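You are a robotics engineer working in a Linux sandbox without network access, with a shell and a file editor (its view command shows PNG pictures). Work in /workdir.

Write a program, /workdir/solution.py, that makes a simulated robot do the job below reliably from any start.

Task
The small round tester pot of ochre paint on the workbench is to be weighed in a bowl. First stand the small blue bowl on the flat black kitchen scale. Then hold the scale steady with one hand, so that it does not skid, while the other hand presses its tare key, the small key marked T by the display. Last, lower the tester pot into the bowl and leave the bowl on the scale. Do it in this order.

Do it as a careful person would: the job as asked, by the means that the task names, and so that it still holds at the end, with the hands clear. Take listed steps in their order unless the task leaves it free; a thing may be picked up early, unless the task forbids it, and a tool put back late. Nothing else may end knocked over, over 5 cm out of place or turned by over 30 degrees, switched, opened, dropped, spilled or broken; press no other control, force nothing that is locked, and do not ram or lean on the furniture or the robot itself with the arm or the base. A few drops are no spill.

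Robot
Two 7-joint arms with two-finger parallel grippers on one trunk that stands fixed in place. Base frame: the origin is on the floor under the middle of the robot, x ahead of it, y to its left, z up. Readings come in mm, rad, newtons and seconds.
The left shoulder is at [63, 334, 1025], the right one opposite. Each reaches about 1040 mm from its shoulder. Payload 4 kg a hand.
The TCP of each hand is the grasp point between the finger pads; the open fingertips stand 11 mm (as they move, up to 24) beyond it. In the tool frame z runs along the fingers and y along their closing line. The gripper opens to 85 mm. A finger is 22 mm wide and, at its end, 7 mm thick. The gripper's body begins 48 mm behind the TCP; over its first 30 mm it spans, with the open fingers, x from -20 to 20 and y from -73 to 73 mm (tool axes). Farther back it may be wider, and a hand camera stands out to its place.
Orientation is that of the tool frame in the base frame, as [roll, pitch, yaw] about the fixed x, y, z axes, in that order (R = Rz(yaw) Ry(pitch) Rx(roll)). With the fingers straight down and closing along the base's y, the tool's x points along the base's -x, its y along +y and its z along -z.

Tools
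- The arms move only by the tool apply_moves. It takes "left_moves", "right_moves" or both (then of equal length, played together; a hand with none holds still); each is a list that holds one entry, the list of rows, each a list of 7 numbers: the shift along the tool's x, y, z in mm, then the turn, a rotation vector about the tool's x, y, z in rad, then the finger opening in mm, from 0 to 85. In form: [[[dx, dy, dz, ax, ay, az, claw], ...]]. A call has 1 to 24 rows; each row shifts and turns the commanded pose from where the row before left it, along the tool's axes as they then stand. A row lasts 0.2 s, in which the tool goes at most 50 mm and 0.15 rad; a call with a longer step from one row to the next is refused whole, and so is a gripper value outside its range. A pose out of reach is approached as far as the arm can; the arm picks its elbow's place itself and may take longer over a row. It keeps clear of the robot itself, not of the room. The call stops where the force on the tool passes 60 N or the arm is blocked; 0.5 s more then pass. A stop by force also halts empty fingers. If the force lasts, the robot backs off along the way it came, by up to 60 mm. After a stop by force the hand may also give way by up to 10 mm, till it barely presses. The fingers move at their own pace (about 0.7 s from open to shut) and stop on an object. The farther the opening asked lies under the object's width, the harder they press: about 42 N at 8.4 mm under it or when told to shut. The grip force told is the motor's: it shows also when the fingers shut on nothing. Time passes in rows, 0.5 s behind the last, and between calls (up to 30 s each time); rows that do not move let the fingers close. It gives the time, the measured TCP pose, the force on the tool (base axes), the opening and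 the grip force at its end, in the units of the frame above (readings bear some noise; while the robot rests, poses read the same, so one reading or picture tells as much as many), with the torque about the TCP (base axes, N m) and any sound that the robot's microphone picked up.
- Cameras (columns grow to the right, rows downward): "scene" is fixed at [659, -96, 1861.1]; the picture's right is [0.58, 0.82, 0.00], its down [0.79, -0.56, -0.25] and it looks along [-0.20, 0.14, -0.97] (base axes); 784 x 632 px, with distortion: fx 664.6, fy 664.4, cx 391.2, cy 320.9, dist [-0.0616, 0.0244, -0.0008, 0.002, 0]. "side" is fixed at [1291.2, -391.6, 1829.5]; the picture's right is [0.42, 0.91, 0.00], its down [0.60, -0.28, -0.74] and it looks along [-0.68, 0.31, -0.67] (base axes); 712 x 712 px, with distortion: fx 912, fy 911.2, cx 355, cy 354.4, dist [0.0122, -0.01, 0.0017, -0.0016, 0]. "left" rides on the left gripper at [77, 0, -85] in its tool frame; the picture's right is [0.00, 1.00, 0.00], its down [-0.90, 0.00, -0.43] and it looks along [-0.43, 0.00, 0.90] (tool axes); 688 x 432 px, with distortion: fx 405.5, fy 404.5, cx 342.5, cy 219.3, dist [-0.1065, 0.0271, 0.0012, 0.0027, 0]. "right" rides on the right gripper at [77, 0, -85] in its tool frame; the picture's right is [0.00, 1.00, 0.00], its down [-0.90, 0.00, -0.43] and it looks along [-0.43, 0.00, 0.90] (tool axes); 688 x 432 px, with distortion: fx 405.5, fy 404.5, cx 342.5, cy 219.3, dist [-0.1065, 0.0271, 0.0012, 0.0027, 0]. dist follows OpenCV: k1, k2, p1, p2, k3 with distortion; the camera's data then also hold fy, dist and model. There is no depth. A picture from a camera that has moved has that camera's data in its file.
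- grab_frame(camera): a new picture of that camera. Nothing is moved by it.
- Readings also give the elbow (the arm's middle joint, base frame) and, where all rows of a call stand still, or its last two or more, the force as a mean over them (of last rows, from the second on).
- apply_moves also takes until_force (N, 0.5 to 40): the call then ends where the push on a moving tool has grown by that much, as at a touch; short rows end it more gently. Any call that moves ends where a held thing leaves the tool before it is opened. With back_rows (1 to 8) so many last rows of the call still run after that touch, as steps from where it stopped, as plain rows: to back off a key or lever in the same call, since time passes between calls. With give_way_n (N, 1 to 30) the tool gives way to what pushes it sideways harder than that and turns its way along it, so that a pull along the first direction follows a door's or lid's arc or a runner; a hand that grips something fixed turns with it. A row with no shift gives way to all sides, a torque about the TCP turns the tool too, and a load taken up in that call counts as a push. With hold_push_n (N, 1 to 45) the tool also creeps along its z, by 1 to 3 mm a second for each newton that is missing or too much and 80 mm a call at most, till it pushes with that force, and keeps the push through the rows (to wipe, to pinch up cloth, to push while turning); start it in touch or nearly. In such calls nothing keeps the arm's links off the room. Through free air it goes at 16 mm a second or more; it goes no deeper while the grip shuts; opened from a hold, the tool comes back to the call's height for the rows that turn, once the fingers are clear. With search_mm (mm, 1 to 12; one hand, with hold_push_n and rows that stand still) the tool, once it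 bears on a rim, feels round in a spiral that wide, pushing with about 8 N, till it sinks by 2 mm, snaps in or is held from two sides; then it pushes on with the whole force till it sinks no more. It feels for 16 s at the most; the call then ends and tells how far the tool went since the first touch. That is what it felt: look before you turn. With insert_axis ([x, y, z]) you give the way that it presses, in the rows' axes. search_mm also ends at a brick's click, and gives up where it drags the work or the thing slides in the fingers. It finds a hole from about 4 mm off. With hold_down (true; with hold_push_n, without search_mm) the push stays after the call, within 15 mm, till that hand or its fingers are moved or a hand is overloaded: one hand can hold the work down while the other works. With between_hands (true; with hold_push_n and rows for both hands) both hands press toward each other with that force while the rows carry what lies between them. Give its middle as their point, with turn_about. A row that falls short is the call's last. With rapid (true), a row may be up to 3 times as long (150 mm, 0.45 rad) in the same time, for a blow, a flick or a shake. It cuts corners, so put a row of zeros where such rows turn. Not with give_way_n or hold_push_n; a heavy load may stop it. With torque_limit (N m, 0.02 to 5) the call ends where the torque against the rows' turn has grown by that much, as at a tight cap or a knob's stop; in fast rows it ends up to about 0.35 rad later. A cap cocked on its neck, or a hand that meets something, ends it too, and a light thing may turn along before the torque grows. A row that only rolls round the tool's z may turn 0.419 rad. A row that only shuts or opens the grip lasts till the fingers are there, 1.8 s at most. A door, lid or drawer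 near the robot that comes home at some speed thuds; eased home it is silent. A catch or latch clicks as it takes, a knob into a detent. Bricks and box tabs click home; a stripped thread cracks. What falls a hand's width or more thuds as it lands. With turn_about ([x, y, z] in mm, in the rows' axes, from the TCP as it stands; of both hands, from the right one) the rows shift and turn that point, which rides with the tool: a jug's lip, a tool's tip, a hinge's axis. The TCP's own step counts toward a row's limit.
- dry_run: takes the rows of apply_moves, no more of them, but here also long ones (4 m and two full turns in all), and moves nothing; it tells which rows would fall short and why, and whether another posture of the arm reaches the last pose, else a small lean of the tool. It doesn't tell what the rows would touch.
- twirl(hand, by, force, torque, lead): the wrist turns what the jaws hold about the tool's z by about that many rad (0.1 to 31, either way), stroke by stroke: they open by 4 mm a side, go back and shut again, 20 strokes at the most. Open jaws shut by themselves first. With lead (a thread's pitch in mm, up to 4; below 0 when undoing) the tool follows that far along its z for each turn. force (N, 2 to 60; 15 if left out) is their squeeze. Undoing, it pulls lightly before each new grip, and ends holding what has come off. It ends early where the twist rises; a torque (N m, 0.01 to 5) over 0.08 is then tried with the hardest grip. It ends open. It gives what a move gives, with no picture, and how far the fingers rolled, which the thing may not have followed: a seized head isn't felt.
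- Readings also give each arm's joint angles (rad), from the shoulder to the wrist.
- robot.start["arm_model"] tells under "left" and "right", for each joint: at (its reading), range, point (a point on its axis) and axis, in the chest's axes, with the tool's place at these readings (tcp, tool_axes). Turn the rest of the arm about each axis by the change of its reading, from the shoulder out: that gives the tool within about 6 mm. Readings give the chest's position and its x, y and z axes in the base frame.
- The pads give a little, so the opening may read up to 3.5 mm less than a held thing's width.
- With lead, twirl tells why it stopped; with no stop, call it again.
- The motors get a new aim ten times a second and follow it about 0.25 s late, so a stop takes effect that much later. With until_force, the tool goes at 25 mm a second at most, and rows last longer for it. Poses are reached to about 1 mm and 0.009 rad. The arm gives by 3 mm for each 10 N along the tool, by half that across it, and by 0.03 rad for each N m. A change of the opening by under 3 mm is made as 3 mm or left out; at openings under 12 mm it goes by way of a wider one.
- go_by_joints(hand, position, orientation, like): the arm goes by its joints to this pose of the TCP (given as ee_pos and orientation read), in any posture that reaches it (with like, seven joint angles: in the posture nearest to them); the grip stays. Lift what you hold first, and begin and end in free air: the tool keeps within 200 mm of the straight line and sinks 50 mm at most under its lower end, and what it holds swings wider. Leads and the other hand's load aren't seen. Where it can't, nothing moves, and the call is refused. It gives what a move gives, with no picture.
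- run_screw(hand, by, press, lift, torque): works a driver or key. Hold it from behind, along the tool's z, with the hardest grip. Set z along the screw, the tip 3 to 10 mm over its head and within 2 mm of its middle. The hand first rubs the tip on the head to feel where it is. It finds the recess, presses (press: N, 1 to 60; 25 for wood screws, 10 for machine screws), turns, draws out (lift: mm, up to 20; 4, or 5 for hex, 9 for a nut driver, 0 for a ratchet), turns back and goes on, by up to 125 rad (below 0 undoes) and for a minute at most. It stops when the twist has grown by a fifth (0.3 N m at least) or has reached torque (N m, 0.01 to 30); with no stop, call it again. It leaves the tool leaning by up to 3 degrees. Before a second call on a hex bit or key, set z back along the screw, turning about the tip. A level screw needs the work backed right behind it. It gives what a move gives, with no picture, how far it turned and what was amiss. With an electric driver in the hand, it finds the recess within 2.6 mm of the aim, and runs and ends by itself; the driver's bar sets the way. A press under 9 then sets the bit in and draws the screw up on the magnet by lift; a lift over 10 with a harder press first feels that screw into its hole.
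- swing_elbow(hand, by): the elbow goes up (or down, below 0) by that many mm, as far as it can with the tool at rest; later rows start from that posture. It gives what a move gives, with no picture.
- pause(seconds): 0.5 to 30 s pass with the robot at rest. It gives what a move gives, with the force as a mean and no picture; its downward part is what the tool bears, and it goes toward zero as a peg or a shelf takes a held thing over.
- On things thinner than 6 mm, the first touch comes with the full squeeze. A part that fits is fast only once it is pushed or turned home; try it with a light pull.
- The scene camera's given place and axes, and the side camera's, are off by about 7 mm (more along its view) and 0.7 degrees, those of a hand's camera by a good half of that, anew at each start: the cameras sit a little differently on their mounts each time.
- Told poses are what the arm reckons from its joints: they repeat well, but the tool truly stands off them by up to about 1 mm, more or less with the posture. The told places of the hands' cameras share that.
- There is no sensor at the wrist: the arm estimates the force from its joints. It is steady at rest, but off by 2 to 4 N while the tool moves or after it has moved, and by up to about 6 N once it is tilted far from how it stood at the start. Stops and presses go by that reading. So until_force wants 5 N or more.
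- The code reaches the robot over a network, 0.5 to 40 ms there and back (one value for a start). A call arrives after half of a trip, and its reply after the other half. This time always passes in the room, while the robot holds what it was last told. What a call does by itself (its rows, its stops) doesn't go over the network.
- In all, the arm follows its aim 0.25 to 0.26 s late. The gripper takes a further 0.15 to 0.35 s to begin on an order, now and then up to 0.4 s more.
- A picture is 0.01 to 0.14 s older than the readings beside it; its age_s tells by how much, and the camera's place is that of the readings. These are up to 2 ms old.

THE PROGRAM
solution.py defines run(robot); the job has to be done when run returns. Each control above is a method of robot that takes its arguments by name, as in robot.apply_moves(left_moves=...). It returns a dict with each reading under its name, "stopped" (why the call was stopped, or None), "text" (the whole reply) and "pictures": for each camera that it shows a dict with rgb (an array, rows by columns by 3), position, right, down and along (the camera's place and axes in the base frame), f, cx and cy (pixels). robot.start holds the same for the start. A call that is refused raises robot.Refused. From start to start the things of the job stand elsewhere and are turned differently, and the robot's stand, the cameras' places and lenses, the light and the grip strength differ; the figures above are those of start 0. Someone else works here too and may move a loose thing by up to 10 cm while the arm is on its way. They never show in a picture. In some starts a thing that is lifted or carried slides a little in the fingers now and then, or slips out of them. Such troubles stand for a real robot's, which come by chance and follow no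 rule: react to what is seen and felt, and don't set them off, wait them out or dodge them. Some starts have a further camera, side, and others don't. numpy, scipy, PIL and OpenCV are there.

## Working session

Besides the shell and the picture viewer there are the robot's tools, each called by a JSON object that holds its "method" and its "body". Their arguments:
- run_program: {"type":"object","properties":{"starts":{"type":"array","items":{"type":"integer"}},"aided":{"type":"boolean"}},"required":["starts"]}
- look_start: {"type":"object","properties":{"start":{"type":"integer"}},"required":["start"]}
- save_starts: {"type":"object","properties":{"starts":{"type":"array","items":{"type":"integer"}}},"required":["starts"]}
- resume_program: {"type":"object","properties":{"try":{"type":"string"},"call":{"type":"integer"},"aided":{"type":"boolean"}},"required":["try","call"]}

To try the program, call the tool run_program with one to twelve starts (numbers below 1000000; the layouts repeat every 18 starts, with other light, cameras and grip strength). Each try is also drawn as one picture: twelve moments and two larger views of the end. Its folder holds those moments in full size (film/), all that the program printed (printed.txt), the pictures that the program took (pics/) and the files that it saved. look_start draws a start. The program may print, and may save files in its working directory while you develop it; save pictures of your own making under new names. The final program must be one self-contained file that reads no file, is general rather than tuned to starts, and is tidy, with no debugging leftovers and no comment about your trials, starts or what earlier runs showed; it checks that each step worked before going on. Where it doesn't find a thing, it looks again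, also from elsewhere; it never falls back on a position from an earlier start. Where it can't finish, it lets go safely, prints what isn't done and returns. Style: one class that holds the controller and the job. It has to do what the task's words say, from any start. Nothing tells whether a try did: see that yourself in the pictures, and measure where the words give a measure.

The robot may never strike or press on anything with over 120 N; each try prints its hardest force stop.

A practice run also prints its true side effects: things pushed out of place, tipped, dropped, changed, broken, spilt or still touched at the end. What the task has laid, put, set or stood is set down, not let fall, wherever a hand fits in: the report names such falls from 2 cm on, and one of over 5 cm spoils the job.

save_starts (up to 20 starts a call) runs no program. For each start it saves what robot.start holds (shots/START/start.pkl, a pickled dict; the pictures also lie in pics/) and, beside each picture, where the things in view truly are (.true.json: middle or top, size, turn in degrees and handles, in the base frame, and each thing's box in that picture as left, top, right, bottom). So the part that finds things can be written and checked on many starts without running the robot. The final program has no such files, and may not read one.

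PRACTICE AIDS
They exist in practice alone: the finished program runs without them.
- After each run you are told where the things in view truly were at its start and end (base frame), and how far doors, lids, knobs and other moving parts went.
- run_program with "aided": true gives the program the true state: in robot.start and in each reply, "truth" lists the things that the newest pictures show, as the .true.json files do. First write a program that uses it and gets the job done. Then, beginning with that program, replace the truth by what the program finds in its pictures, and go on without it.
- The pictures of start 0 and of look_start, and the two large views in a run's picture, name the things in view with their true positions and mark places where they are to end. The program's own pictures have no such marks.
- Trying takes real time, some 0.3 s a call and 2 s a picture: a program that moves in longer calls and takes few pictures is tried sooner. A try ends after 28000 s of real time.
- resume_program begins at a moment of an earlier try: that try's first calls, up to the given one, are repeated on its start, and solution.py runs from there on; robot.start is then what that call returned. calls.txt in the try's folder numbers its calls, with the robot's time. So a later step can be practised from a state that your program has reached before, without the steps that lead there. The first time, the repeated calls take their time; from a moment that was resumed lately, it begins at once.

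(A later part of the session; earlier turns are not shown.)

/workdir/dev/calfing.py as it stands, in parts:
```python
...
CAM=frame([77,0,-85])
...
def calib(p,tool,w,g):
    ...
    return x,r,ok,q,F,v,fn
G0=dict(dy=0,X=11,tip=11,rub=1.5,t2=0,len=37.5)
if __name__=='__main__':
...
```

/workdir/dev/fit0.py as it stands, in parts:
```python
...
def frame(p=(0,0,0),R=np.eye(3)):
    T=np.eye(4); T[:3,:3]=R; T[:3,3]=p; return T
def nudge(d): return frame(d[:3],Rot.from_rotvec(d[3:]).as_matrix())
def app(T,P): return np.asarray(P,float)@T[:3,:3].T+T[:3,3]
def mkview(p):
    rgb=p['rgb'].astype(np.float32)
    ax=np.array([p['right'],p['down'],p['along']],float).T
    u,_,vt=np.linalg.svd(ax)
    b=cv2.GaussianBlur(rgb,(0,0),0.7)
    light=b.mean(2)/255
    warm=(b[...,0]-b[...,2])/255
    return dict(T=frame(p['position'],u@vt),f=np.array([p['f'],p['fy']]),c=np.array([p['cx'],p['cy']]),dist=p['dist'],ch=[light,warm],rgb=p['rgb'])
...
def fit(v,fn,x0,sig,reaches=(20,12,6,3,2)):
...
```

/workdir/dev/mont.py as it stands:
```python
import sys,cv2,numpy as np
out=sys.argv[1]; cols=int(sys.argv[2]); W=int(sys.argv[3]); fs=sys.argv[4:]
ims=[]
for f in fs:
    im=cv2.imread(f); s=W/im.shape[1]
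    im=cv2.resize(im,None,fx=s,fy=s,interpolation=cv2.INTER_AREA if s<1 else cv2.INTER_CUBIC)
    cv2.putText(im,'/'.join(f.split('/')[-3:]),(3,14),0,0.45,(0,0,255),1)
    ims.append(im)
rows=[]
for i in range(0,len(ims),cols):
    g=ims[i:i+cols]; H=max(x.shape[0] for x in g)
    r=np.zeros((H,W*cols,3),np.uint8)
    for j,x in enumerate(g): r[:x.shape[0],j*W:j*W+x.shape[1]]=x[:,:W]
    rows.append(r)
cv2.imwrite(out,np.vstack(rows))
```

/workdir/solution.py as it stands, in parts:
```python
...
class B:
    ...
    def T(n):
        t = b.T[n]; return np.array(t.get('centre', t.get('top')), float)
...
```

View /tmp/a.png

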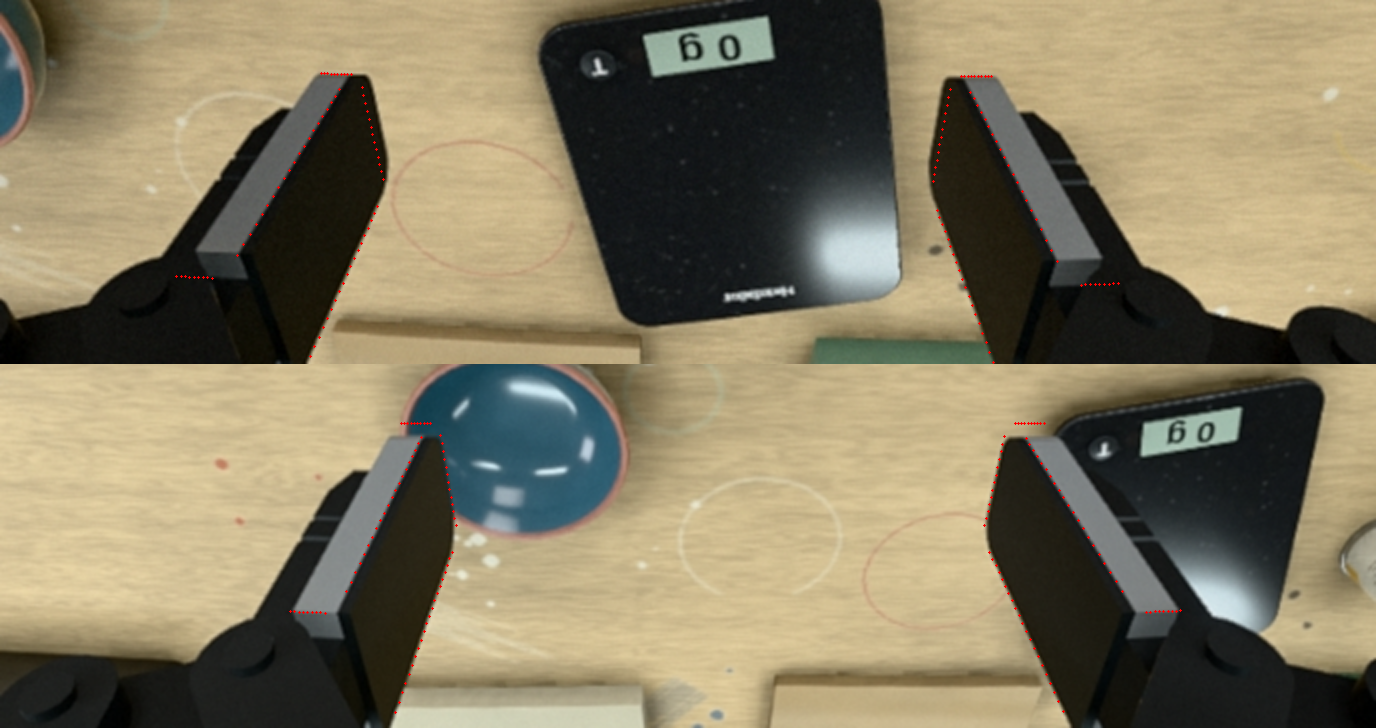

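```bash
cd /workdir; sed -i "s/t2=0,len=37.5/t2=-2.8,len=37.5/" dev/calfing.py; python3 dev/calfing.py 2>&1 | grep -v -E "Warn|ret"; cat > dev/caldims.py <<'EOF'
import sys; sys.path.insert(0,'dev')
from calfing import *
np.set_printoptions(suppress=True,linewidth=200,precision=2)
def rrect(w,h,r,z,cx=0,cy=0):
    pts=[]
    for k,(sx,sy) in enumerate([(1,1),(-1,1),(-1,-1),(1,-1)]):
        for a in np.linspace(0,np.pi/2,5 if r else 1)+k*np.pi/2: pts.append((cx+sx*(w/2-r)+r*np.cos(a),cy+sy*(h/2-r)+r*np.sin(a),z))
    return np.array(pts+pts[:1])
def lin(poly,n):
    P=[];T=[]
    for a,b in zip(poly[:-1],poly[1:]):
        for i in range(n): P.append(a+(b-a)*(.1+.8*(i+.5)/n)); T.append((b-a)/np.linalg.norm(b-a))
    return np.array(P),np.array(T)
def circle(r,n=60):
    a=np.arange(n)*2*np.pi/n
    return np.c_[r*np.cos(a),r*np.sin(a),0*a],np.c_[-np.sin(a),np.cos(a),0*a]
out={'scale':[],'bowl':[],'pot':[]}
for run in [3,4,5,6,8,10,11,12]:
    L=pickle.load(open(f'runs/006_start{run}/log.pkl','rb'))
    C={}
    for l in L:
        h=l['cam']
        if h not in('left','right'): continue
        r=l['read']; tool=frame(r[h+'_ee_pos'],Rot.from_euler('xyz',r[h+'_orientation']).as_matrix())
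        if l['tag']=='rest':
            x,*_=calib(l['pic'],tool,85.2,G0); C[h]=CAM@nudge(x)@np.linalg.inv(CAM); continue
        v=mkview(l['pic']); v['T']=tool@np.linalg.inv(C[h])@np.linalg.inv(tool)@v['T']
        t=l['truth']
        if l['tag'] in('scale','placed','key_after') or (l['tag']=='end'):
            s=t['kitchen scale']; T=frame([*s['centre'][:2],898],Rot.from_euler('z',s['yaw'],degrees=True).as_matrix())
            def fn(x):
                Tx=T@nudge(np.r_[x[:2],0,0,0,x[2]]); res=[]
                for P,Tn in [lin(rrect(x[3],x[4],0,0)[::-1],20),lin(rrect(x[5],x[6],0,0,x[7],x[8]),15)]: res.append((app(Tx,P),Tn@Tx[:3,:3].T,0))
                return res
            x,r,ok,q=fit(v,fn,[0,0,0,168,218,61,24,0,-87],[3,3,.02,3,3,3,3,1,3],(6,4,2)); x[2]=np.degrees(x[2])
            if l['tag']=='scale': print(run,l['tag'],x,(ok&(abs(r)<1)).mean().round(2))
            out['scale'].append(np.r_[x[:3],x[3:7],x[0]+x[7],x[1]+x[8]])
        if l['tag'] in('bowl','bowl_pre','placed'):
            s=t['small bowl']; c=np.array(s['centre'])+[0,0,22]
            def fn(x):
                P,Tn=circle(x[2]); return [(P+c+[x[0],x[1],0],-Tn,1)]
            x,r,ok,q=fit(v,fn,[0,0,58],[3,3,3],(10,4,2)); out['bowl'].append(x)
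            if run<6: print(run,l['tag'],x,(ok&(abs(r)<1.5)).mean().round(2))
        if l['tag'] in('pot','pot_pre','end','pot_up'):
            s=t['tester pot']; c=np.array(s['centre'])+[0,0,31.5]
            def fn(x):
                P,Tn=circle(x[2]); return [(P+c+[x[0],x[1],0],Tn,1)]
            x,r,ok,q=fit(v,fn,[0,0,10.7],[3,3,3],(10,4,2)); out['pot'].append(x)
            if run<6: print(run,l['tag'],x,(ok&(abs(r)<1)).mean().round(2))
for k,a in out.items(): print(k,np.median(a,0),np.std(a,0))
EOF
python3 dev/caldims.py
```

```text
76 [ 0.3413  0.0133 -0.2868  0.     -0.0001  0.0005] [2.8211 2.4278 4.2677 0.0004 0.0001 0.0031] [ 0.11862103  0.15627765  1.06443415  0.09709117 -0.08135421] [0.61 0.66 0.68 0.68 0.68 0.68 0.69 0.71 0.71 0.72 0.74 0.74 0.74 0.75
 0.76 0.76 0.76 0.76 0.77 0.77]
3 scale [  0.23   1.     0.13 168.6  218.33  60.22  24.23   0.37 -86.49] 0.82
3 bowl [ 0.59  1.35 58.91] 1.0
3 bowl_pre [-1.15  1.34 58.81] 0.9
3 placed [-0.04  0.23 58.98] 1.0
3 pot [-0.12 -1.1  10.95] 1.0
3 pot_pre [ 0.27 -1.01 10.97] 1.0
3 pot_up [ 0.7  -2.48 10.75] 1.0
3 end [-0.16 -1.03 10.96] 1.0
4 scale [  0.65  -2.68   0.28 168.49 217.06  60.67  24.56  -0.62 -85.43] 0.83
4 bowl [ 1.47  0.32 58.82] 1.0
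4 bowl_pre [-0.7   0.41 59.16] 0.9
4 placed [ 1.8   0.49 58.91] 1.0
4 pot [-0.04 -1.42 10.99] 1.0
4 pot_pre [ 0.03 -2.31 10.84] 1.0
4 pot_up [-0.28 -4.26 10.6 ] 1.0
4 end [-0.62 -1.5  11.02] 1.0
5 scale [  1.78   1.28  -0.1  167.4  217.25  60.43  24.5   -0.5  -85.99] 1.0
5 bowl [-0.24  0.69 58.7 ] 1.0
5 bowl_pre [-1.9   1.46 58.1 ] 0.9
5 placed [-0.63  1.11 58.89] 1.0
5 pot [-0.09 -1.41 10.96] 1.0
5 pot_pre [-0.26 -1.38 10.9 ] 1.0
5 pot_up [-0.3  -3.21 10.64] 1.0
5 end [-0.06 -2.03 10.98] 1.0
6 scale [  0.12   0.34   0.11 167.23 218.12  60.31  24.26  -0.68 -86.42] 0.72
8 scale [ -0.09   0.64   0.22 168.42 217.85  60.39  24.39   0.41 -86.43] 0.91
10 scale [  0.47   2.13  -0.12 168.19 218.06  60.5   24.47  -0.23 -86.65] 0.84
11 scale [  0.82   0.3    0.3  168.5  218.08  60.66  24.61   0.13 -86.55] 0.79
12 scale [ -0.14   2.46   0.12 168.76 218.96  60.24  24.15   0.38 -86.25] 0.89
scale [  0.5    0.25   0.11 168.06 218.02  60.4   24.28   0.39 -86.01] [1.02 1.21 0.25 0.52 0.88 0.43 0.26 0.92 1.13]
bowl [-0.26  0.63 58.9 ] [0.98 0.63 0.24]
pot [-0.01 -1.28 10.96] [0.69 0.98 0.12]
```

```bash
cd /workdir; ls; ls dev runs shots | head -100; cat dev/base.py; cat dev/fit0.py
```

```text
dev
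pics
runs
shots
solution.py
start0
dev:
base.py
caldims.py
calfing.py
cam.py
fit0.py
mont.py
show.py

runs:
002_start0
003_start0
004_start0
006_start1
006_start10
006_start11
006_start12
006_start2
006_start3
006_start4
006_start5
006_start6
006_start7
006_start8
006_start9

shots:
0
1
10
11
12
13
14
15
16
17
18
19
2
20
21
22
23
24
25
26
27
28
29
3
30
31
32
33
34
35
36
37
4
5
6
7
8
9
import pickle
import numpy as np
from scipy.spatial.transform import Rotation as Rot

def down(az, tilt=0.0, tilt_az=0.0):
    R = np.array([[np.cos(az), np.sin(az), 0], [np.sin(az), -np.cos(az), 0], [0, 0, -1.0]])
    ax = np.array([-np.sin(tilt_az), np.cos(tilt_az), 0])
    return Rot.from_rotvec(ax * tilt).as_matrix() @ R

class B:
    def __init__(s, robot):
        s.r = robot; s.last = robot.start; s.claw = {'left': 85.0, 'right': 85.0}; s.log = []
        s.T = {}
        s.note(robot.start)
    def note(s, rep):
        for t in rep.get('truth', []) or []:
            s.T[t['name']] = t
    def pose(s, h):
        return np.array(s.last[h + '_ee_pos'], float), Rot.from_euler('xyz', s.last[h + '_orientation']).as_matrix()
    def rows(s, h, p, R, claw, step=40, astep=0.14, n=None):
        p0, R0 = s.pose(h)
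        rv = Rot.from_matrix(R0.T @ R).as_rotvec()
        n = n or max(1, int(np.ceil(max(np.linalg.norm(p - p0) / step, np.linalg.norm(rv) / astep))))
        out = []; Rc = R0
        for i in range(n):
            out.append([*map(float, Rc.T @ (p - p0) / n), *map(float, rv / n), float(claw)])
            Rc = Rc @ Rot.from_rotvec(rv / n).as_matrix()
        return out
    def go(s, h, p, R=None, claw=None, step=40, quiet=False, **kw):
        p = np.array(p, float)
        R = s.pose(h)[1] if R is None else R
        if claw is not None: s.claw[h] = claw
        rows = s.rows(h, p, R, s.claw[h], step)
        for i in range(0, len(rows), 24):
            s.last = s.r.apply_moves(**{h + '_moves': [rows[i:i + 24]]}, **kw)
            s.note(s.last)
            if s.last['stopped']: break
        p1, R1 = s.pose(h)
        if not quiet:
            print(h, 'go', p.round(1), 'err', (p1 - p).round(1), np.degrees(Rot.from_matrix(R.T @ R1).as_rotvec()).round(2), 'F', s.last[h + '_wrist_force'], 'w', s.last[h + '_gripper_width'], s.last[h + '_grasp_force'], 'stop', s.last['stopped'], 'pics', list(s.last.get('pictures', {})), 't', s.last['time'], 'q', s.last[h + '_joint angles'])
        return s.last
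    def pic(s, c, tag=''):
        rep = s.r.grab_frame(camera=c)
        s.note(rep)
        s.log.append(dict(cam=c, tag=tag, pic=rep['pictures'][c], truth=dict(s.T), read={k: v for k, v in s.last.items() if k not in ('pictures',)}))
        return rep
    def save(s):
        pickle.dump(s.log, open('log.pkl', 'wb'))
import numpy as np, cv2, pickle, glob, json
from scipy.spatial.transform import Rotation as Rot
from scipy import ndimage
def frame(p=(0,0,0),R=np.eye(3)):
    T=np.eye(4); T[:3,:3]=R; T[:3,3]=p; return T
def nudge(d): return frame(d[:3],Rot.from_rotvec(d[3:]).as_matrix())
def app(T,P): return np.asarray(P,float)@T[:3,:3].T+T[:3,3]
def mkview(p):
    rgb=p['rgb'].astype(np.float32)
    ax=np.array([p['right'],p['down'],p['along']],float).T
    u,_,vt=np.linalg.svd(ax)
    b=cv2.GaussianBlur(rgb,(0,0),0.7)
    light=b.mean(2)/255
    warm=(b[...,0]-b[...,2])/255
    return dict(T=frame(p['position'],u@vt),f=np.array([p['f'],p['fy']]),c=np.array([p['cx'],p['cy']]),dist=p['dist'],ch=[light,warm],rgb=p['rgb'])
def project(v,P):
    q=app(np.linalg.inv(v['T']),P); x=q[...,0]/q[...,2]; y=q[...,1]/q[...,2]
    k1,k2,p1,p2,k3=v['dist']; r2=x*x+y*y; s=1+k1*r2+k2*r2*r2+k3*r2**3
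    return np.stack([x*s+2*p1*x*y+p2*(r2+2*x*x),y*s+p1*(r2+2*y*y)+2*p2*x*y],-1)*v['f']+v['c']
def sample(poly,step):
    poly=np.array(poly,float); P=[];T=[]
    for a,b in zip(poly[:-1],poly[1:]):
        n=max(1,int(round(np.linalg.norm(b-a)/step)))
        for i in range(n): P.append(a+(b-a)*(i+.5)/n); T.append((b-a)/np.linalg.norm(b-a))
    return np.array(P),np.array(T)
def edges(v,P,Tn,ch,reach):
    uv=project(v,P); t=project(v,P+Tn*0.5)-uv; t/=np.linalg.norm(t,axis=1,keepdims=True)
    n=np.stack([t[:,1],-t[:,0]],1)
    s=np.arange(-reach-1,reach+1.01,0.5)
    g=(uv[:,None]+n[:,None]*s[None,:,None]).astype(np.float32)
    prof=np.mean([cv2.remap(v['ch'][ch],(g+k*t[:,None]).astype(np.float32),None,cv2.INTER_LINEAR,borderMode=cv2.BORDER_REPLICATE) for k in(-1,0,1)],0)
    d=prof[:,4:]-prof[:,:-4]; s=s[2:-2]
    i=np.clip(d.argmax(1),1,len(s)-2); r=np.arange(len(P))
    a,b,c=d[r,i-1],d[r,i],d[r,i+1]
    off=s[i]+0.5*np.clip(0.5*(a-c)/np.minimum(a-2*b+c,-1e-9),-1,1)
    H,W=v['rgb'].shape[:2]
    ok=(uv[:,0]>3)&(uv[:,0]<W-4)&(uv[:,1]>3)&(uv[:,1]<H-4)&(b>0.04)
    return uv+n*off[:,None],n,ok,b
def fit(v,fn,x0,sig,reaches=(20,12,6,3,2)):
    x=np.array(x0,float); sig=np.array(sig,float)
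    for reach in reaches:
        E=[edges(v,P,Tn,ch,reach) for P,Tn,ch in fn(x)]
        q,n,ok=[np.concatenate([e[k] for e in E]) for k in range(3)]
        res=lambda x:((project(v,np.concatenate([a[0] for a in fn(x)]))-q)*n).sum(1)
        for it in range(5):
            r=res(x); J=np.stack([(res(x+e*s*1e-3)-r)/1e-3 for e,s in zip(np.eye(len(x)),sig)],1)
            w=ok/(1+(r/max(0.5,reach/2/(it+1)))**2)**2/1.0
            x=x-sig*np.linalg.solve(J.T@(J*w[:,None])+np.eye(len(x)),J.T@(w*r)+(x-x0)/sig)
    return x,res(x),ok,q
```

```bash
cd /workdir; cat solution.py | sed -n '60,260p'; cat dev/calfing.py; cat dev/cam.py; cat dev/show.py; nproc; free -g
```

```text
    def show(tag):
        print(tag, 't', b.last['time'], [(n[:12], b.T[n]['centre'], b.T[n]['yaw'], b.T[n]['tilt']) for n in ('small bowl', 'kitchen scale', 'tester pot')], 'TCP', b.last['left_ee_pos'], b.last['right_ee_pos'], 'w', b.last['left_gripper_width'], b.last['right_gripper_width'])
    def pic(c, tag):
        b.pic(c, tag); show(tag)
    def go(*a, **k):
        r = b.go(*a, quiet=True, **k)
        t = r['text'].split('chest axes')[1].split('\n')[1:]
        if t: print('   >>', t)
        return r
    def still(h, claw, n=1, **kw):
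        b.claw[h] = claw
        b.last = robot.apply_moves(**{h + '_moves': [[[0, 0, 0, 0, 0, 0, claw]] * n]}, **kw); b.note(b.last)
    show('start')
    RL, RR = down(-np.pi / 2), down(np.pi / 2)
    go('left', [470, 420, 1090], RL); pic('left', 'rest')
    go('right', [470, -420, 1090], RR); pic('right', 'rest')
    sc = T('kitchen scale')
    go('right', [sc[0], sc[1], 1080], RR); pic('right', 'scale')
    bo = T('small bowl')
    go('right', [bo[0], bo[1], 1030], RR); pic('right', 'bowl')
    u = np.array([-1., 0, 0]); R = down(np.pi / 2, np.radians(18), np.pi)
    for k in range(3):
        bo = T('small bowl')
        tip = bo + u * 55.5; tip[2] = 924 - 18
        g = tip - R[:, 2] * 24
        go('right', g - R[:, 2] * 45, R, 40); pic('right', 'bowl_pre')
        if np.linalg.norm(T('small bowl') - bo) < 3: break
    go('right', g, R, step=5, until_force=8); pic('right', 'bowl_at')
    still('right', 0)
    go('right', g + [0, 0, 42], R, step=10); pic('right', 'bowl_up')
    d = T('kitchen scale pan') - bo; d[2] = 0
    go('right', g + d * (1 - 150 / np.linalg.norm(d)) + [0, 0, 42], R, step=20); pic('right', 'bowl_mid')
    d = T('kitchen scale pan') - bo; d[2] = 0
    go('right', g + d + [0, 0, 42], R, step=20); pic('right', 'bowl_over')
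    if b.last['right_gripper_width'] < 2:
        pic('scene', 'lost'); return
    go('right', g + d + [0, 0, 12], R, step=3, until_force=5); pic('right', 'bowl_down')
    still('right', 30)
    go('right', b.pose('right')[0] - R[:, 2] * 60, R)
    sc = T('kitchen scale')
    go('right', [sc[0], sc[1], 1080], RR, 85); pic('right', 'placed')
    go('right', [470, -420, 1090], RR)
    sc = T('kitchen scale'); a = np.radians(b.T['kitchen scale']['yaw']); ex = np.array([np.cos(a), np.sin(a), 0]); ey = np.array([-np.sin(a), np.cos(a), 0])
    key = T('kitchen scale tare button')
    cands = [sc + 55 * ex + 109 * ey, sc - 55 * ex + 109 * ey, sc - 65 * ex - 90 * ey]
    hold = max(cands, key=lambda c: abs(c[1] - key[1]) + 0.25 * np.linalg.norm(c - key))
    H, P = ('left', 'right') if hold[1] > key[1] else ('right', 'left')
    print('hold', H, hold - key)
    RH = down(0); RP = down(0)
    go(H, [hold[0], hold[1], 1000], RH, 0); pic(H, 'hold_pre')
    go(H, [hold[0], hold[1], 935]); pic(H, 'hold_near')
    go(H, [hold[0], hold[1], 915], step=2, until_force=5)
    still(H, 0, 8, hold_push_n=10, hold_down=True)
    go(P, [key[0], key[1], 1000], RP, 0); pic(P, 'key_pre')
    go(P, [key[0], key[1], 935]); pic(P, 'key_near')
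    go(P, [key[0], key[1], 915], step=1, until_force=12); print('F', b.last[P + '_wrist_force'], b.last[H + '_wrist_force'], b.T['kitchen scale tare button']['now']); pic('side' if 'side' in robot.start['pictures'] else 'scene', 'press')
    go(P, [key[0], key[1], 1000]); b.last = robot.pause(seconds=1); pic(P, 'key_after')
    go(H, [hold[0], hold[1], 1020])
    go('right', [470, -420, 1090], RR, 85)
    R = RL
    po = T('tester pot')
    go('left', [po[0], po[1], 1030], R, 85); pic('left', 'pot')
    for k in range(3):
        po = T('tester pot')
        go('left', [po[0], po[1], 970], R, 85); pic('left', 'pot_pre')
        if np.linalg.norm(T('tester pot') - po) < 3: break
    go('left', [po[0], po[1], 925], R, step=5, until_force=8)
    still('left', 45)
    go('left', [po[0], po[1], 955], R, step=10); pic('left', 'pot_up')
    bo = T('small bowl'); d = po - bo; d[2] = 0; d *= 115 / np.linalg.norm(d)
    go('left', [bo[0] + d[0], bo[1] + d[1], 955], R, step=20)
    go('left', [bo[0] + d[0], bo[1] + d[1], 1002], R, step=15); pic('left', 'pot_mid')
    bo = T('small bowl')
    go('left', [bo[0], bo[1], 1002], R, step=20); pic('left', 'pot_over')
    if b.last['left_gripper_width'] < 50:
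        pic('scene', 'lost'); return
    go('left', [bo[0], bo[1], 940], R, step=4, until_force=5)
    still('left', 72)
    go('left', [bo[0], bo[1], 1080], R, step=25); pic('left', 'end')
    go('left', [470, 420, 1090], RL, 85); pic('scene', 'end')
import sys; sys.path.insert(0,'dev')
from fit0 import *
CAM=frame([77,0,-85])
def fingers(w,g):
    h=w/2+g['dy']; X=g['X']; tip=g['tip']; out=[]
    lines=[[(X-1.5,h,tip),(-X+1.5,h,tip)],[(-X,h,tip-3),(-X,h,tip-34)],[(X,h+1,tip+g['t2']),(X,h+6,tip+g['t2'])],[(X,h+g['rub'],tip-35),(X,h+g['rub'],tip-3)],[(X,h+7,tip-g['len']),(X,h+2.5,tip-g['len'])][::-1]]
    res=[]
    for k,l in enumerate(lines):
        PP=[];TT=[]
        for sg in (1,-1):
            a=np.array(l)*[1,sg,1]
            P,T=sample(a,0.5 if k in(2,4) else 1.5); PP.append(P);TT.append(-T*sg*(-1 if k in (2,4) else 1))
        res.append((np.concatenate(PP),np.concatenate(TT)))
    return res
def calib(p,tool,w,g):
    v=mkview(p); F=fingers(w,g)
    def fn(x):
        T=tool@CAM@nudge(x)@np.linalg.inv(CAM)
        return [(app(T,P),Tn@T[:3,:3].T,0) for P,Tn in F]
    P=np.concatenate([a[0] for a in fn(np.zeros(6))]); Tn=np.concatenate([a[1] for a in fn(np.zeros(6))])
    uv=project(v,P); t=project(v,P+Tn*0.5)-uv; t/=np.linalg.norm(t,axis=1,keepdims=True); n=np.stack([t[:,1],-t[:,0]],1)
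    G=np.stack(np.meshgrid(np.arange(-10,10.1,1),np.arange(-8,8.1,1),np.arange(-14,14.1,2)),-1).reshape(-1,3)
    U=project(v,P[None]+(G@tool[:3,:3].T)[:,None]).astype(np.float32)
    im=cv2.GaussianBlur(v['ch'][0],(0,0),1.5)
    d=cv2.remap(im,(U+3*n).astype(np.float32),None,1,borderMode=cv2.BORDER_REPLICATE)-cv2.remap(im,(U-3*n).astype(np.float32),None,1,borderMode=cv2.BORDER_REPLICATE)
    x0=np.r_[G[np.clip(d,0,0.15).sum(1).argmax()],0,0,0]
    x,r,ok,q=fit(v,fn,x0,[5,5,5,.001,.001,.004],(6,4,2))
    return x,r,ok,q,F,v,fn
G0=dict(dy=0,X=11,tip=11,rub=1.5,t2=-2.8,len=37.5)
if __name__=='__main__':
  for g in [G0]:
    X=[];ims=[];RS=[];GG=[]
    for i in range(38):
        s=pickle.load(open(f'shots/{i}/start.pkl','rb'))
        for h in('left','right'):
            tool=frame(s[h+'_ee_pos'],Rot.from_euler('xyz',s[h+'_orientation']).as_matrix())
            x,r,ok,q,F,v,fn=calib(s['pictures'][h],tool,85.2,g)
            good=(ok&(abs(r)<1)).mean(); GG.append(good)
            idx=np.cumsum([0]+[len(f[0]) for f in F])
            if good>0.5: X.append(x); RS.append([np.median(r[a:b][ok[a:b]]) for a,b in zip(idx[:-1],idx[1:])])
            if i<3:
                im=cv2.resize(v['rgb'][250:,:,::-1],None,fx=2,fy=2,interpolation=cv2.INTER_CUBIC)
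                for u in project(v,np.concatenate([a[0] for a in fn(x)])): cv2.circle(im,(int(u[0]*2+1),int((u[1]-250)*2+1)),1,(0,0,255),-1)
                ims.append(im)
    np.set_printoptions(suppress=True)
    X=np.array(X); print(len(X),X.mean(0).round(4),X.std(0).round(4),np.nanmedian(RS,0),np.sort(GG).round(2)[:20])
    cv2.imwrite('/tmp/a.png',np.vstack(ims[:2]))
import numpy as np, cv2
def proj(p, P):
    P=np.asarray(P,float); d=P-p['position']
    z=d@p['along']; x=d@p['right']/z; y=d@p['down']/z
    k1,k2,p1,p2,k3=p.get('dist',[0]*5)
    r2=x*x+y*y; s=1+k1*r2+k2*r2*r2+k3*r2**3
    xd=x*s+2*p1*x*y+p2*(r2+2*x*x); yd=y*s+p1*(r2+2*y*y)+2*p2*x*y
    return np.stack([p['f']*xd+p['cx'],p.get('fy',p['f'])*yd+p['cy']],-1)
def ray(p,uv):
    K=np.array([[p['f'],0,p['cx']],[0,p.get('fy',p['f']),p['cy']],[0,0,1]])
    n=cv2.undistortPoints(np.asarray(uv,float).reshape(-1,1,2),K,np.asarray(p['dist'],float)).reshape(-1,2)
    return n[:,:1]*p['right']+n[:,1:]*p['down']+p['along']
def rect(p,o,ex,ey,xr,yr,res):
    xs=np.arange(xr[0],xr[1],res); ys=np.arange(yr[1],yr[0],-res)
    X,Y=np.meshgrid(xs,ys)
    P=np.asarray(o)+X[...,None]*np.asarray(ex)+Y[...,None]*np.asarray(ey)
    uv=proj(p,P).astype(np.float32)
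    return cv2.remap(p['rgb'],uv[...,0],uv[...,1],cv2.INTER_CUBIC)
import pickle,sys,numpy as np
L=pickle.load(open(sys.argv[1]+'/log.pkl','rb'))
for l in L:
    if len(sys.argv)>2 and l['tag'] not in sys.argv[2:]: continue
    r=l['read']; h=l['cam'] if l['cam'] in('left','right') else 'right'
    T=l['truth']
    tail=r['text'].split('chest axes')[1].split('\n')[1:]
    print(l['tag'],h,r['time'],r[h+'_ee_pos'],np.round(r[h+'_joint angles'],2).tolist(),'w',r[h+'_gripper_width'],'B',T['small bowl']['centre'],T['small bowl']['tilt'],str(r['stopped'])[:90],[t[:230] for t in tail if not t.startswith('stopped in')])
2
               total        used        free      shared  buff/cache   available
Mem:               3           0           3           0           0           3
Swap:              0           0           0
```

```bash
cd /workdir; ls runs/006_start4 runs/006_start4/pics | head -60; cat shots/3/pics/*scene.true.json | head -c 3500; python3 - <<'E'
import pickle
s=pickle.load(open('/workdir/shots/3/start.pkl','rb'))
print(s.keys()); print(s['arm_model'])
E
```

```text
runs/006_start4:
calls.txt
film
film.png
log.pkl
pics
printed.txt
solution.py

runs/006_start4/pics:
000_left.json
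000_left.png
000_right.json
000_right.png
000_scene.json
000_scene.png
000_side.json
000_side.png
002_left.json
002_left.png
005_right.json
005_right.png
007_right.json
007_right.png
010_right.json
010_right.png
012_right.json
012_right.png
014_right.json
014_right.png
018_right.json
018_right.png
020_right.json
020_right.png
023_right.json
023_right.png
025_right.json
025_right.png
030_right.json
030_right.png
034_right.json
034_right.png
036_right.json
036_right.png
041_left.json
041_left.png
044_left.json
044_left.png
046_side.json
046_side.png
050_left.json
050_left.png
056_left.json
056_left.png
058_left.json
058_left.png
063_left.json
063_left.png
066_left.json
066_left.png
{"time_s": 0.0, "things": [{"name": "small bowl", "centre": [643.0, -396.0, 902.0], "size": [128.0, 125.0, 44.0], "yaw": -12.0, "tilt": 0, "foot_top_z": [880.0, 924.0], "box": [346, 460, 413, 529]}, {"name": "kitchen scale pan", "top": [591.0, -67.0, 898.0], "size": [146.0, 140.0], "yaw": -38.0}, {"name": "kitchen scale", "centre": [580.0, -81.0, 889.0], "size": [170.0, 220.0, 18.0], "yaw": -38.0, "tilt": 0, "foot_top_z": [880.0, 898.0], "box": [351, 274, 480, 393]}, {"name": "kitchen scale tare button", "centre": [570.0, -182.0, 899.0], "handles": [[570.0, -182.0, 901.0]], "moves": "slides", "axis": [0.0, 0.0, -1.0], "now": -0.0, "shut_open": [0.0, 2.0], "box": [385, 372, 395, 382]}, {"name": "tester pot", "centre": [670.0, 180.0, 907.0], "size": [56.0, 56.0, 55.0], "yaw": 90.0, "tilt": 0, "foot_top_z": [880.0, 935.0], "box": [490, 215, 524, 250]}, {"name": "tin lid", "centre": [670.0, 180.0, 937.0], "size": [52.0, 52.0, 4.0], "yaw": 90.0, "tilt": 0, "foot_top_z": [935.0, 939.0], "box": [497, 216, 523, 241]}]}dict_keys(['stopped', 'text', 'time', 'left_ee_pos', 'left_orientation', 'left_wrist_force',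 'left_torque', 'left_gripper_width', 'left_grasp_force', 'left_joint angles', 'left_elbow', 'right_ee_pos', 'right_orientation', 'right_wrist_force', 'right_torque', 'right_gripper_width', 'right_grasp_force', 'right_joint angles', 'right_elbow', 'chest position', 'chest axes', 'pictures', 'arm_model'])
{'left': {'at': [0.64874, 0.52517, -0.05864, 0.77056, 0.03037, 1.84656, 2.45009], 'range': [[-3.05433, 3.05433], [-2.19911, 2.19911], [-3.05433, 3.05433], [0.03491, 2.53073], [-3.05433, 3.05433], [-2.04204, 2.04204], [-3.05433, 3.05433]], 'point': [[60.0, 330.0, -128.4], [63.2, 334.3, 0.0], [151.2, 275.6, 182.0], [231.1, 207.0, 364.2], [381.5, 74.3, 421.2], [460.0, 9.2, 450.0], [459.8, 9.1, 282.5]], 'axis': [[0.0, 0.0, -1.0], [0.6041, 0.7969, 0.0], [0.3995, -0.3029, 0.8652], [0.6436, 0.7648, -0.0294], [0.7414, -0.6134, 0.2722], [0.6375, 0.7705, -0.0002], [-0.0002, -0.0002, -1.0]], 'slides': [False, False, False, False, False, False, False], 'tcp': [459.8, 9.0, 140.5], 'tool_axes': [[-1.0, -0.0003, 0.0002], [-0.0002, 1.0, -0.0002], [-0.0002, -0.0002, -1.0]]}, 'right': {'at': [1.90206, -0.47717, 1.11561, 1.55718, 0.43581, 1.78652, 2.40681], 'range': [[-3.05433, 3.05433], [-2.19911, 2.19911], [-3.05433, 3.05433], [0.03491, 2.53073], [-3.05433, 3.05433], [-2.04204, 2.04204], [-3.05433, 3.05433]], 'point': [[60.0, -330.0, -128.4], [65.1, -328.3, 0.0], [102.5, -417.6, 186.9], [129.6, -505.0, 376.4], [276.3, -364.5, 423.6], [352.9, -295.0, 446.3], [352.8, -294.8, 278.8]], 'axis': [[0.0, 0.0, 1.0], [-0.9457, -0.3252, 0.0], [-0.1493, 0.4344, -0.8883], [-0.6752, 0.6115, 0.4125], [-0.7244, -0.6554, -0.2139], [-0.671, 0.7415, 0.0002], [0.0003, 0.0, 1.0]], 'slides': [False, False, False, False, False, False, False], 'tcp': [352.7, -294.8, 136.8], 'tool_axes': [[-1.0, -0.0008, 0.0003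], [-0.0008, 1.0, 0.0], [-0.0003, 0.0, -1.0]]}}
```

```bash
cd /workdir; python3 dev/mont.py /tmp/m.png 3 600 shots/{0,3,5,8,11,14}/pics/*scene.png
```

```text
(no output)
```

View /tmp/m.png

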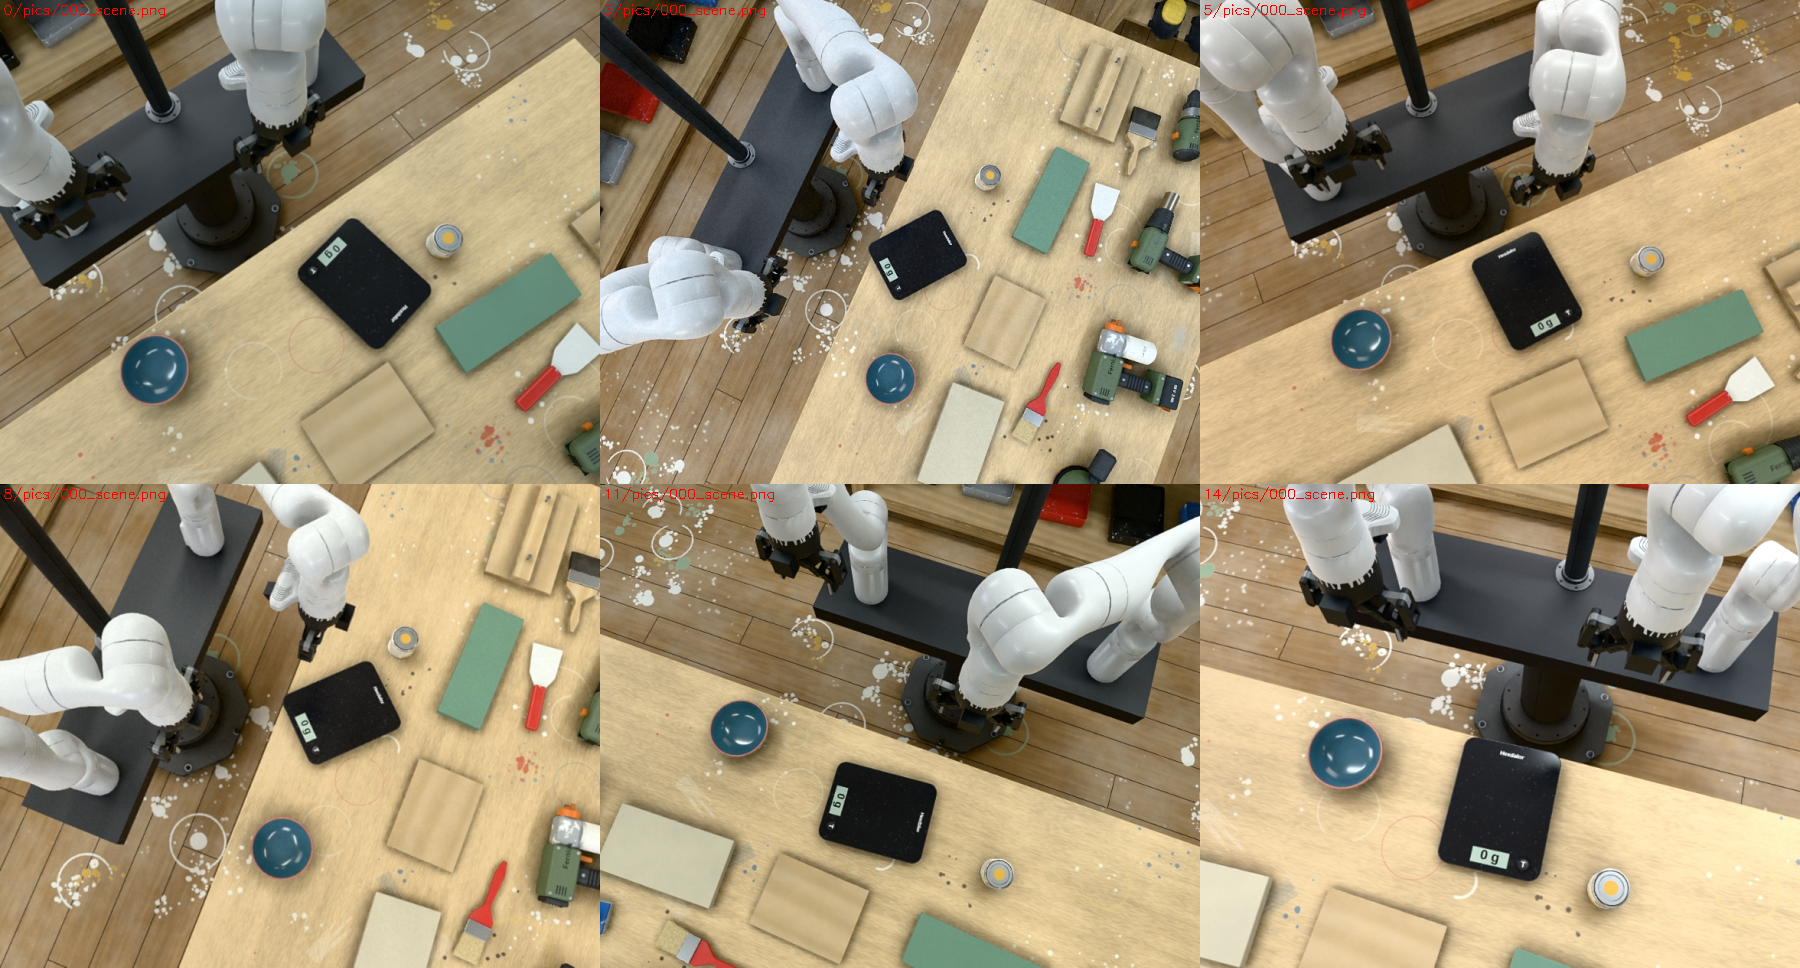

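```bash
cd /workdir; python3 - <<'E'
import pickle,cv2,numpy as np
L=pickle.load(open('runs/006_start4/log.pkl','rb'))
ims=[]
for l in L:
    if l['cam'] in('left','right'):
        im=cv2.resize(l['pic']['rgb'][...,::-1],(459,288),interpolation=cv2.INTER_AREA).copy()
        cv2.putText(im,l['tag'],(5,18),0,0.6,(0,0,255),2); ims.append(im)
while len(ims)%4: ims.append(ims[0]*0)
cv2.imwrite('/tmp/m.png',np.vstack([np.hstack(ims[i:i+4]) for i in range(0,len(ims),4)]))
E
cat runs/006_start4/solution.py | sed -n '50,62p'; cat dev/caldims.py | head -70
```

```text
def run(robot):
    b = B(robot)
    try:
        job(b, robot)
    finally:
        b.save()

def job(b, robot):
    def T(n):
        t = b.T[n]; return np.array(t.get('centre', t.get('top')), float)
    def show(tag):
        print(tag, 't', b.last['time'], [(n[:12], b.T[n]['centre'], b.T[n]['yaw'], b.T[n]['tilt']) for n in ('small bowl', 'kitchen scale', 'tester pot')], 'TCP', b.last['left_ee_pos'], b.last['right_ee_pos'], 'w', b.last['left_gripper_width'], b.last['right_gripper_width'])
    def pic(c, tag):
import sys; sys.path.insert(0,'dev')
from calfing import *
np.set_printoptions(suppress=True,linewidth=200,precision=2)
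def rrect(w,h,r,z,cx=0,cy=0):
    pts=[]
    for k,(sx,sy) in enumerate([(1,1),(-1,1),(-1,-1),(1,-1)]):
        for a in np.linspace(0,np.pi/2,5 if r else 1)+k*np.pi/2: pts.append((cx+sx*(w/2-r)+r*np.cos(a),cy+sy*(h/2-r)+r*np.sin(a),z))
    return np.array(pts+pts[:1])
def lin(poly,n):
    P=[];T=[]
    for a,b in zip(poly[:-1],poly[1:]):
        for i in range(n): P.append(a+(b-a)*(.1+.8*(i+.5)/n)); T.append((b-a)/np.linalg.norm(b-a))
    return np.array(P),np.array(T)
def circle(r,n=60):
    a=np.arange(n)*2*np.pi/n
    return np.c_[r*np.cos(a),r*np.sin(a),0*a],np.c_[-np.sin(a),np.cos(a),0*a]
out={'scale':[],'bowl':[],'pot':[]}
for run in [3,4,5,6,8,10,11,12]:
    L=pickle.load(open(f'runs/006_start{run}/log.pkl','rb'))
    C={}
    for l in L:
        h=l['cam']
        if h not in('left','right'): continue
        r=l['read']; tool=frame(r[h+'_ee_pos'],Rot.from_euler('xyz',r[h+'_orientation']).as_matrix())
        if l['tag']=='rest':
            x,*_=calib(l['pic'],tool,85.2,G0); C[h]=CAM@nudge(x)@np.linalg.inv(CAM); continue
        v=mkview(l['pic']); v['T']=tool@np.linalg.inv(C[h])@np.linalg.inv(tool)@v['T']
        t=l['truth']
        if l['tag'] in('scale','placed','key_after') or (l['tag']=='end'):
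            s=t['kitchen scale']; T=frame([*s['centre'][:2],898],Rot.from_euler('z',s['yaw'],degrees=True).as_matrix())
            def fn(x):
                Tx=T@nudge(np.r_[x[:2],0,0,0,x[2]]); res=[]
                for P,Tn in [lin(rrect(x[3],x[4],0,0)[::-1],20),lin(rrect(x[5],x[6],0,0,x[7],x[8]),15)]: res.append((app(Tx,P),Tn@Tx[:3,:3].T,0))
                return res
            x,r,ok,q=fit(v,fn,[0,0,0,168,218,61,24,0,-87],[3,3,.02,3,3,3,3,1,3],(6,4,2)); x[2]=np.degrees(x[2])
            if l['tag']=='scale': print(run,l['tag'],x,(ok&(abs(r)<1)).mean().round(2))
            out['scale'].append(np.r_[x[:3],x[3:7],x[0]+x[7],x[1]+x[8]])
        if l['tag'] in('bowl','bowl_pre','placed'):
            s=t['small bowl']; c=np.array(s['centre'])+[0,0,22]
            def fn(x):
                P,Tn=circle(x[2]); return [(P+c+[x[0],x[1],0],-Tn,1)]
            x,r,ok,q=fit(v,fn,[0,0,58],[3,3,3],(10,4,2)); out['bowl'].append(x)
            if run<6: print(run,l['tag'],x,(ok&(abs(r)<1.5)).mean().round(2))
        if l['tag'] in('pot','pot_pre','end','pot_up'):
            s=t['tester pot']; c=np.array(s['centre'])+[0,0,31.5]
            def fn(x):
                P,Tn=circle(x[2]); return [(P+c+[x[0],x[1],0],Tn,1)]
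            x,r,ok,q=fit(v,fn,[0,0,10.7],[3,3,3],(10,4,2)); out['pot'].append(x)
            if run<6: print(run,l['tag'],x,(ok&(abs(r)<1)).mean().round(2))
for k,a in out.items(): print(k,np.median(a,0),np.std(a,0))
```

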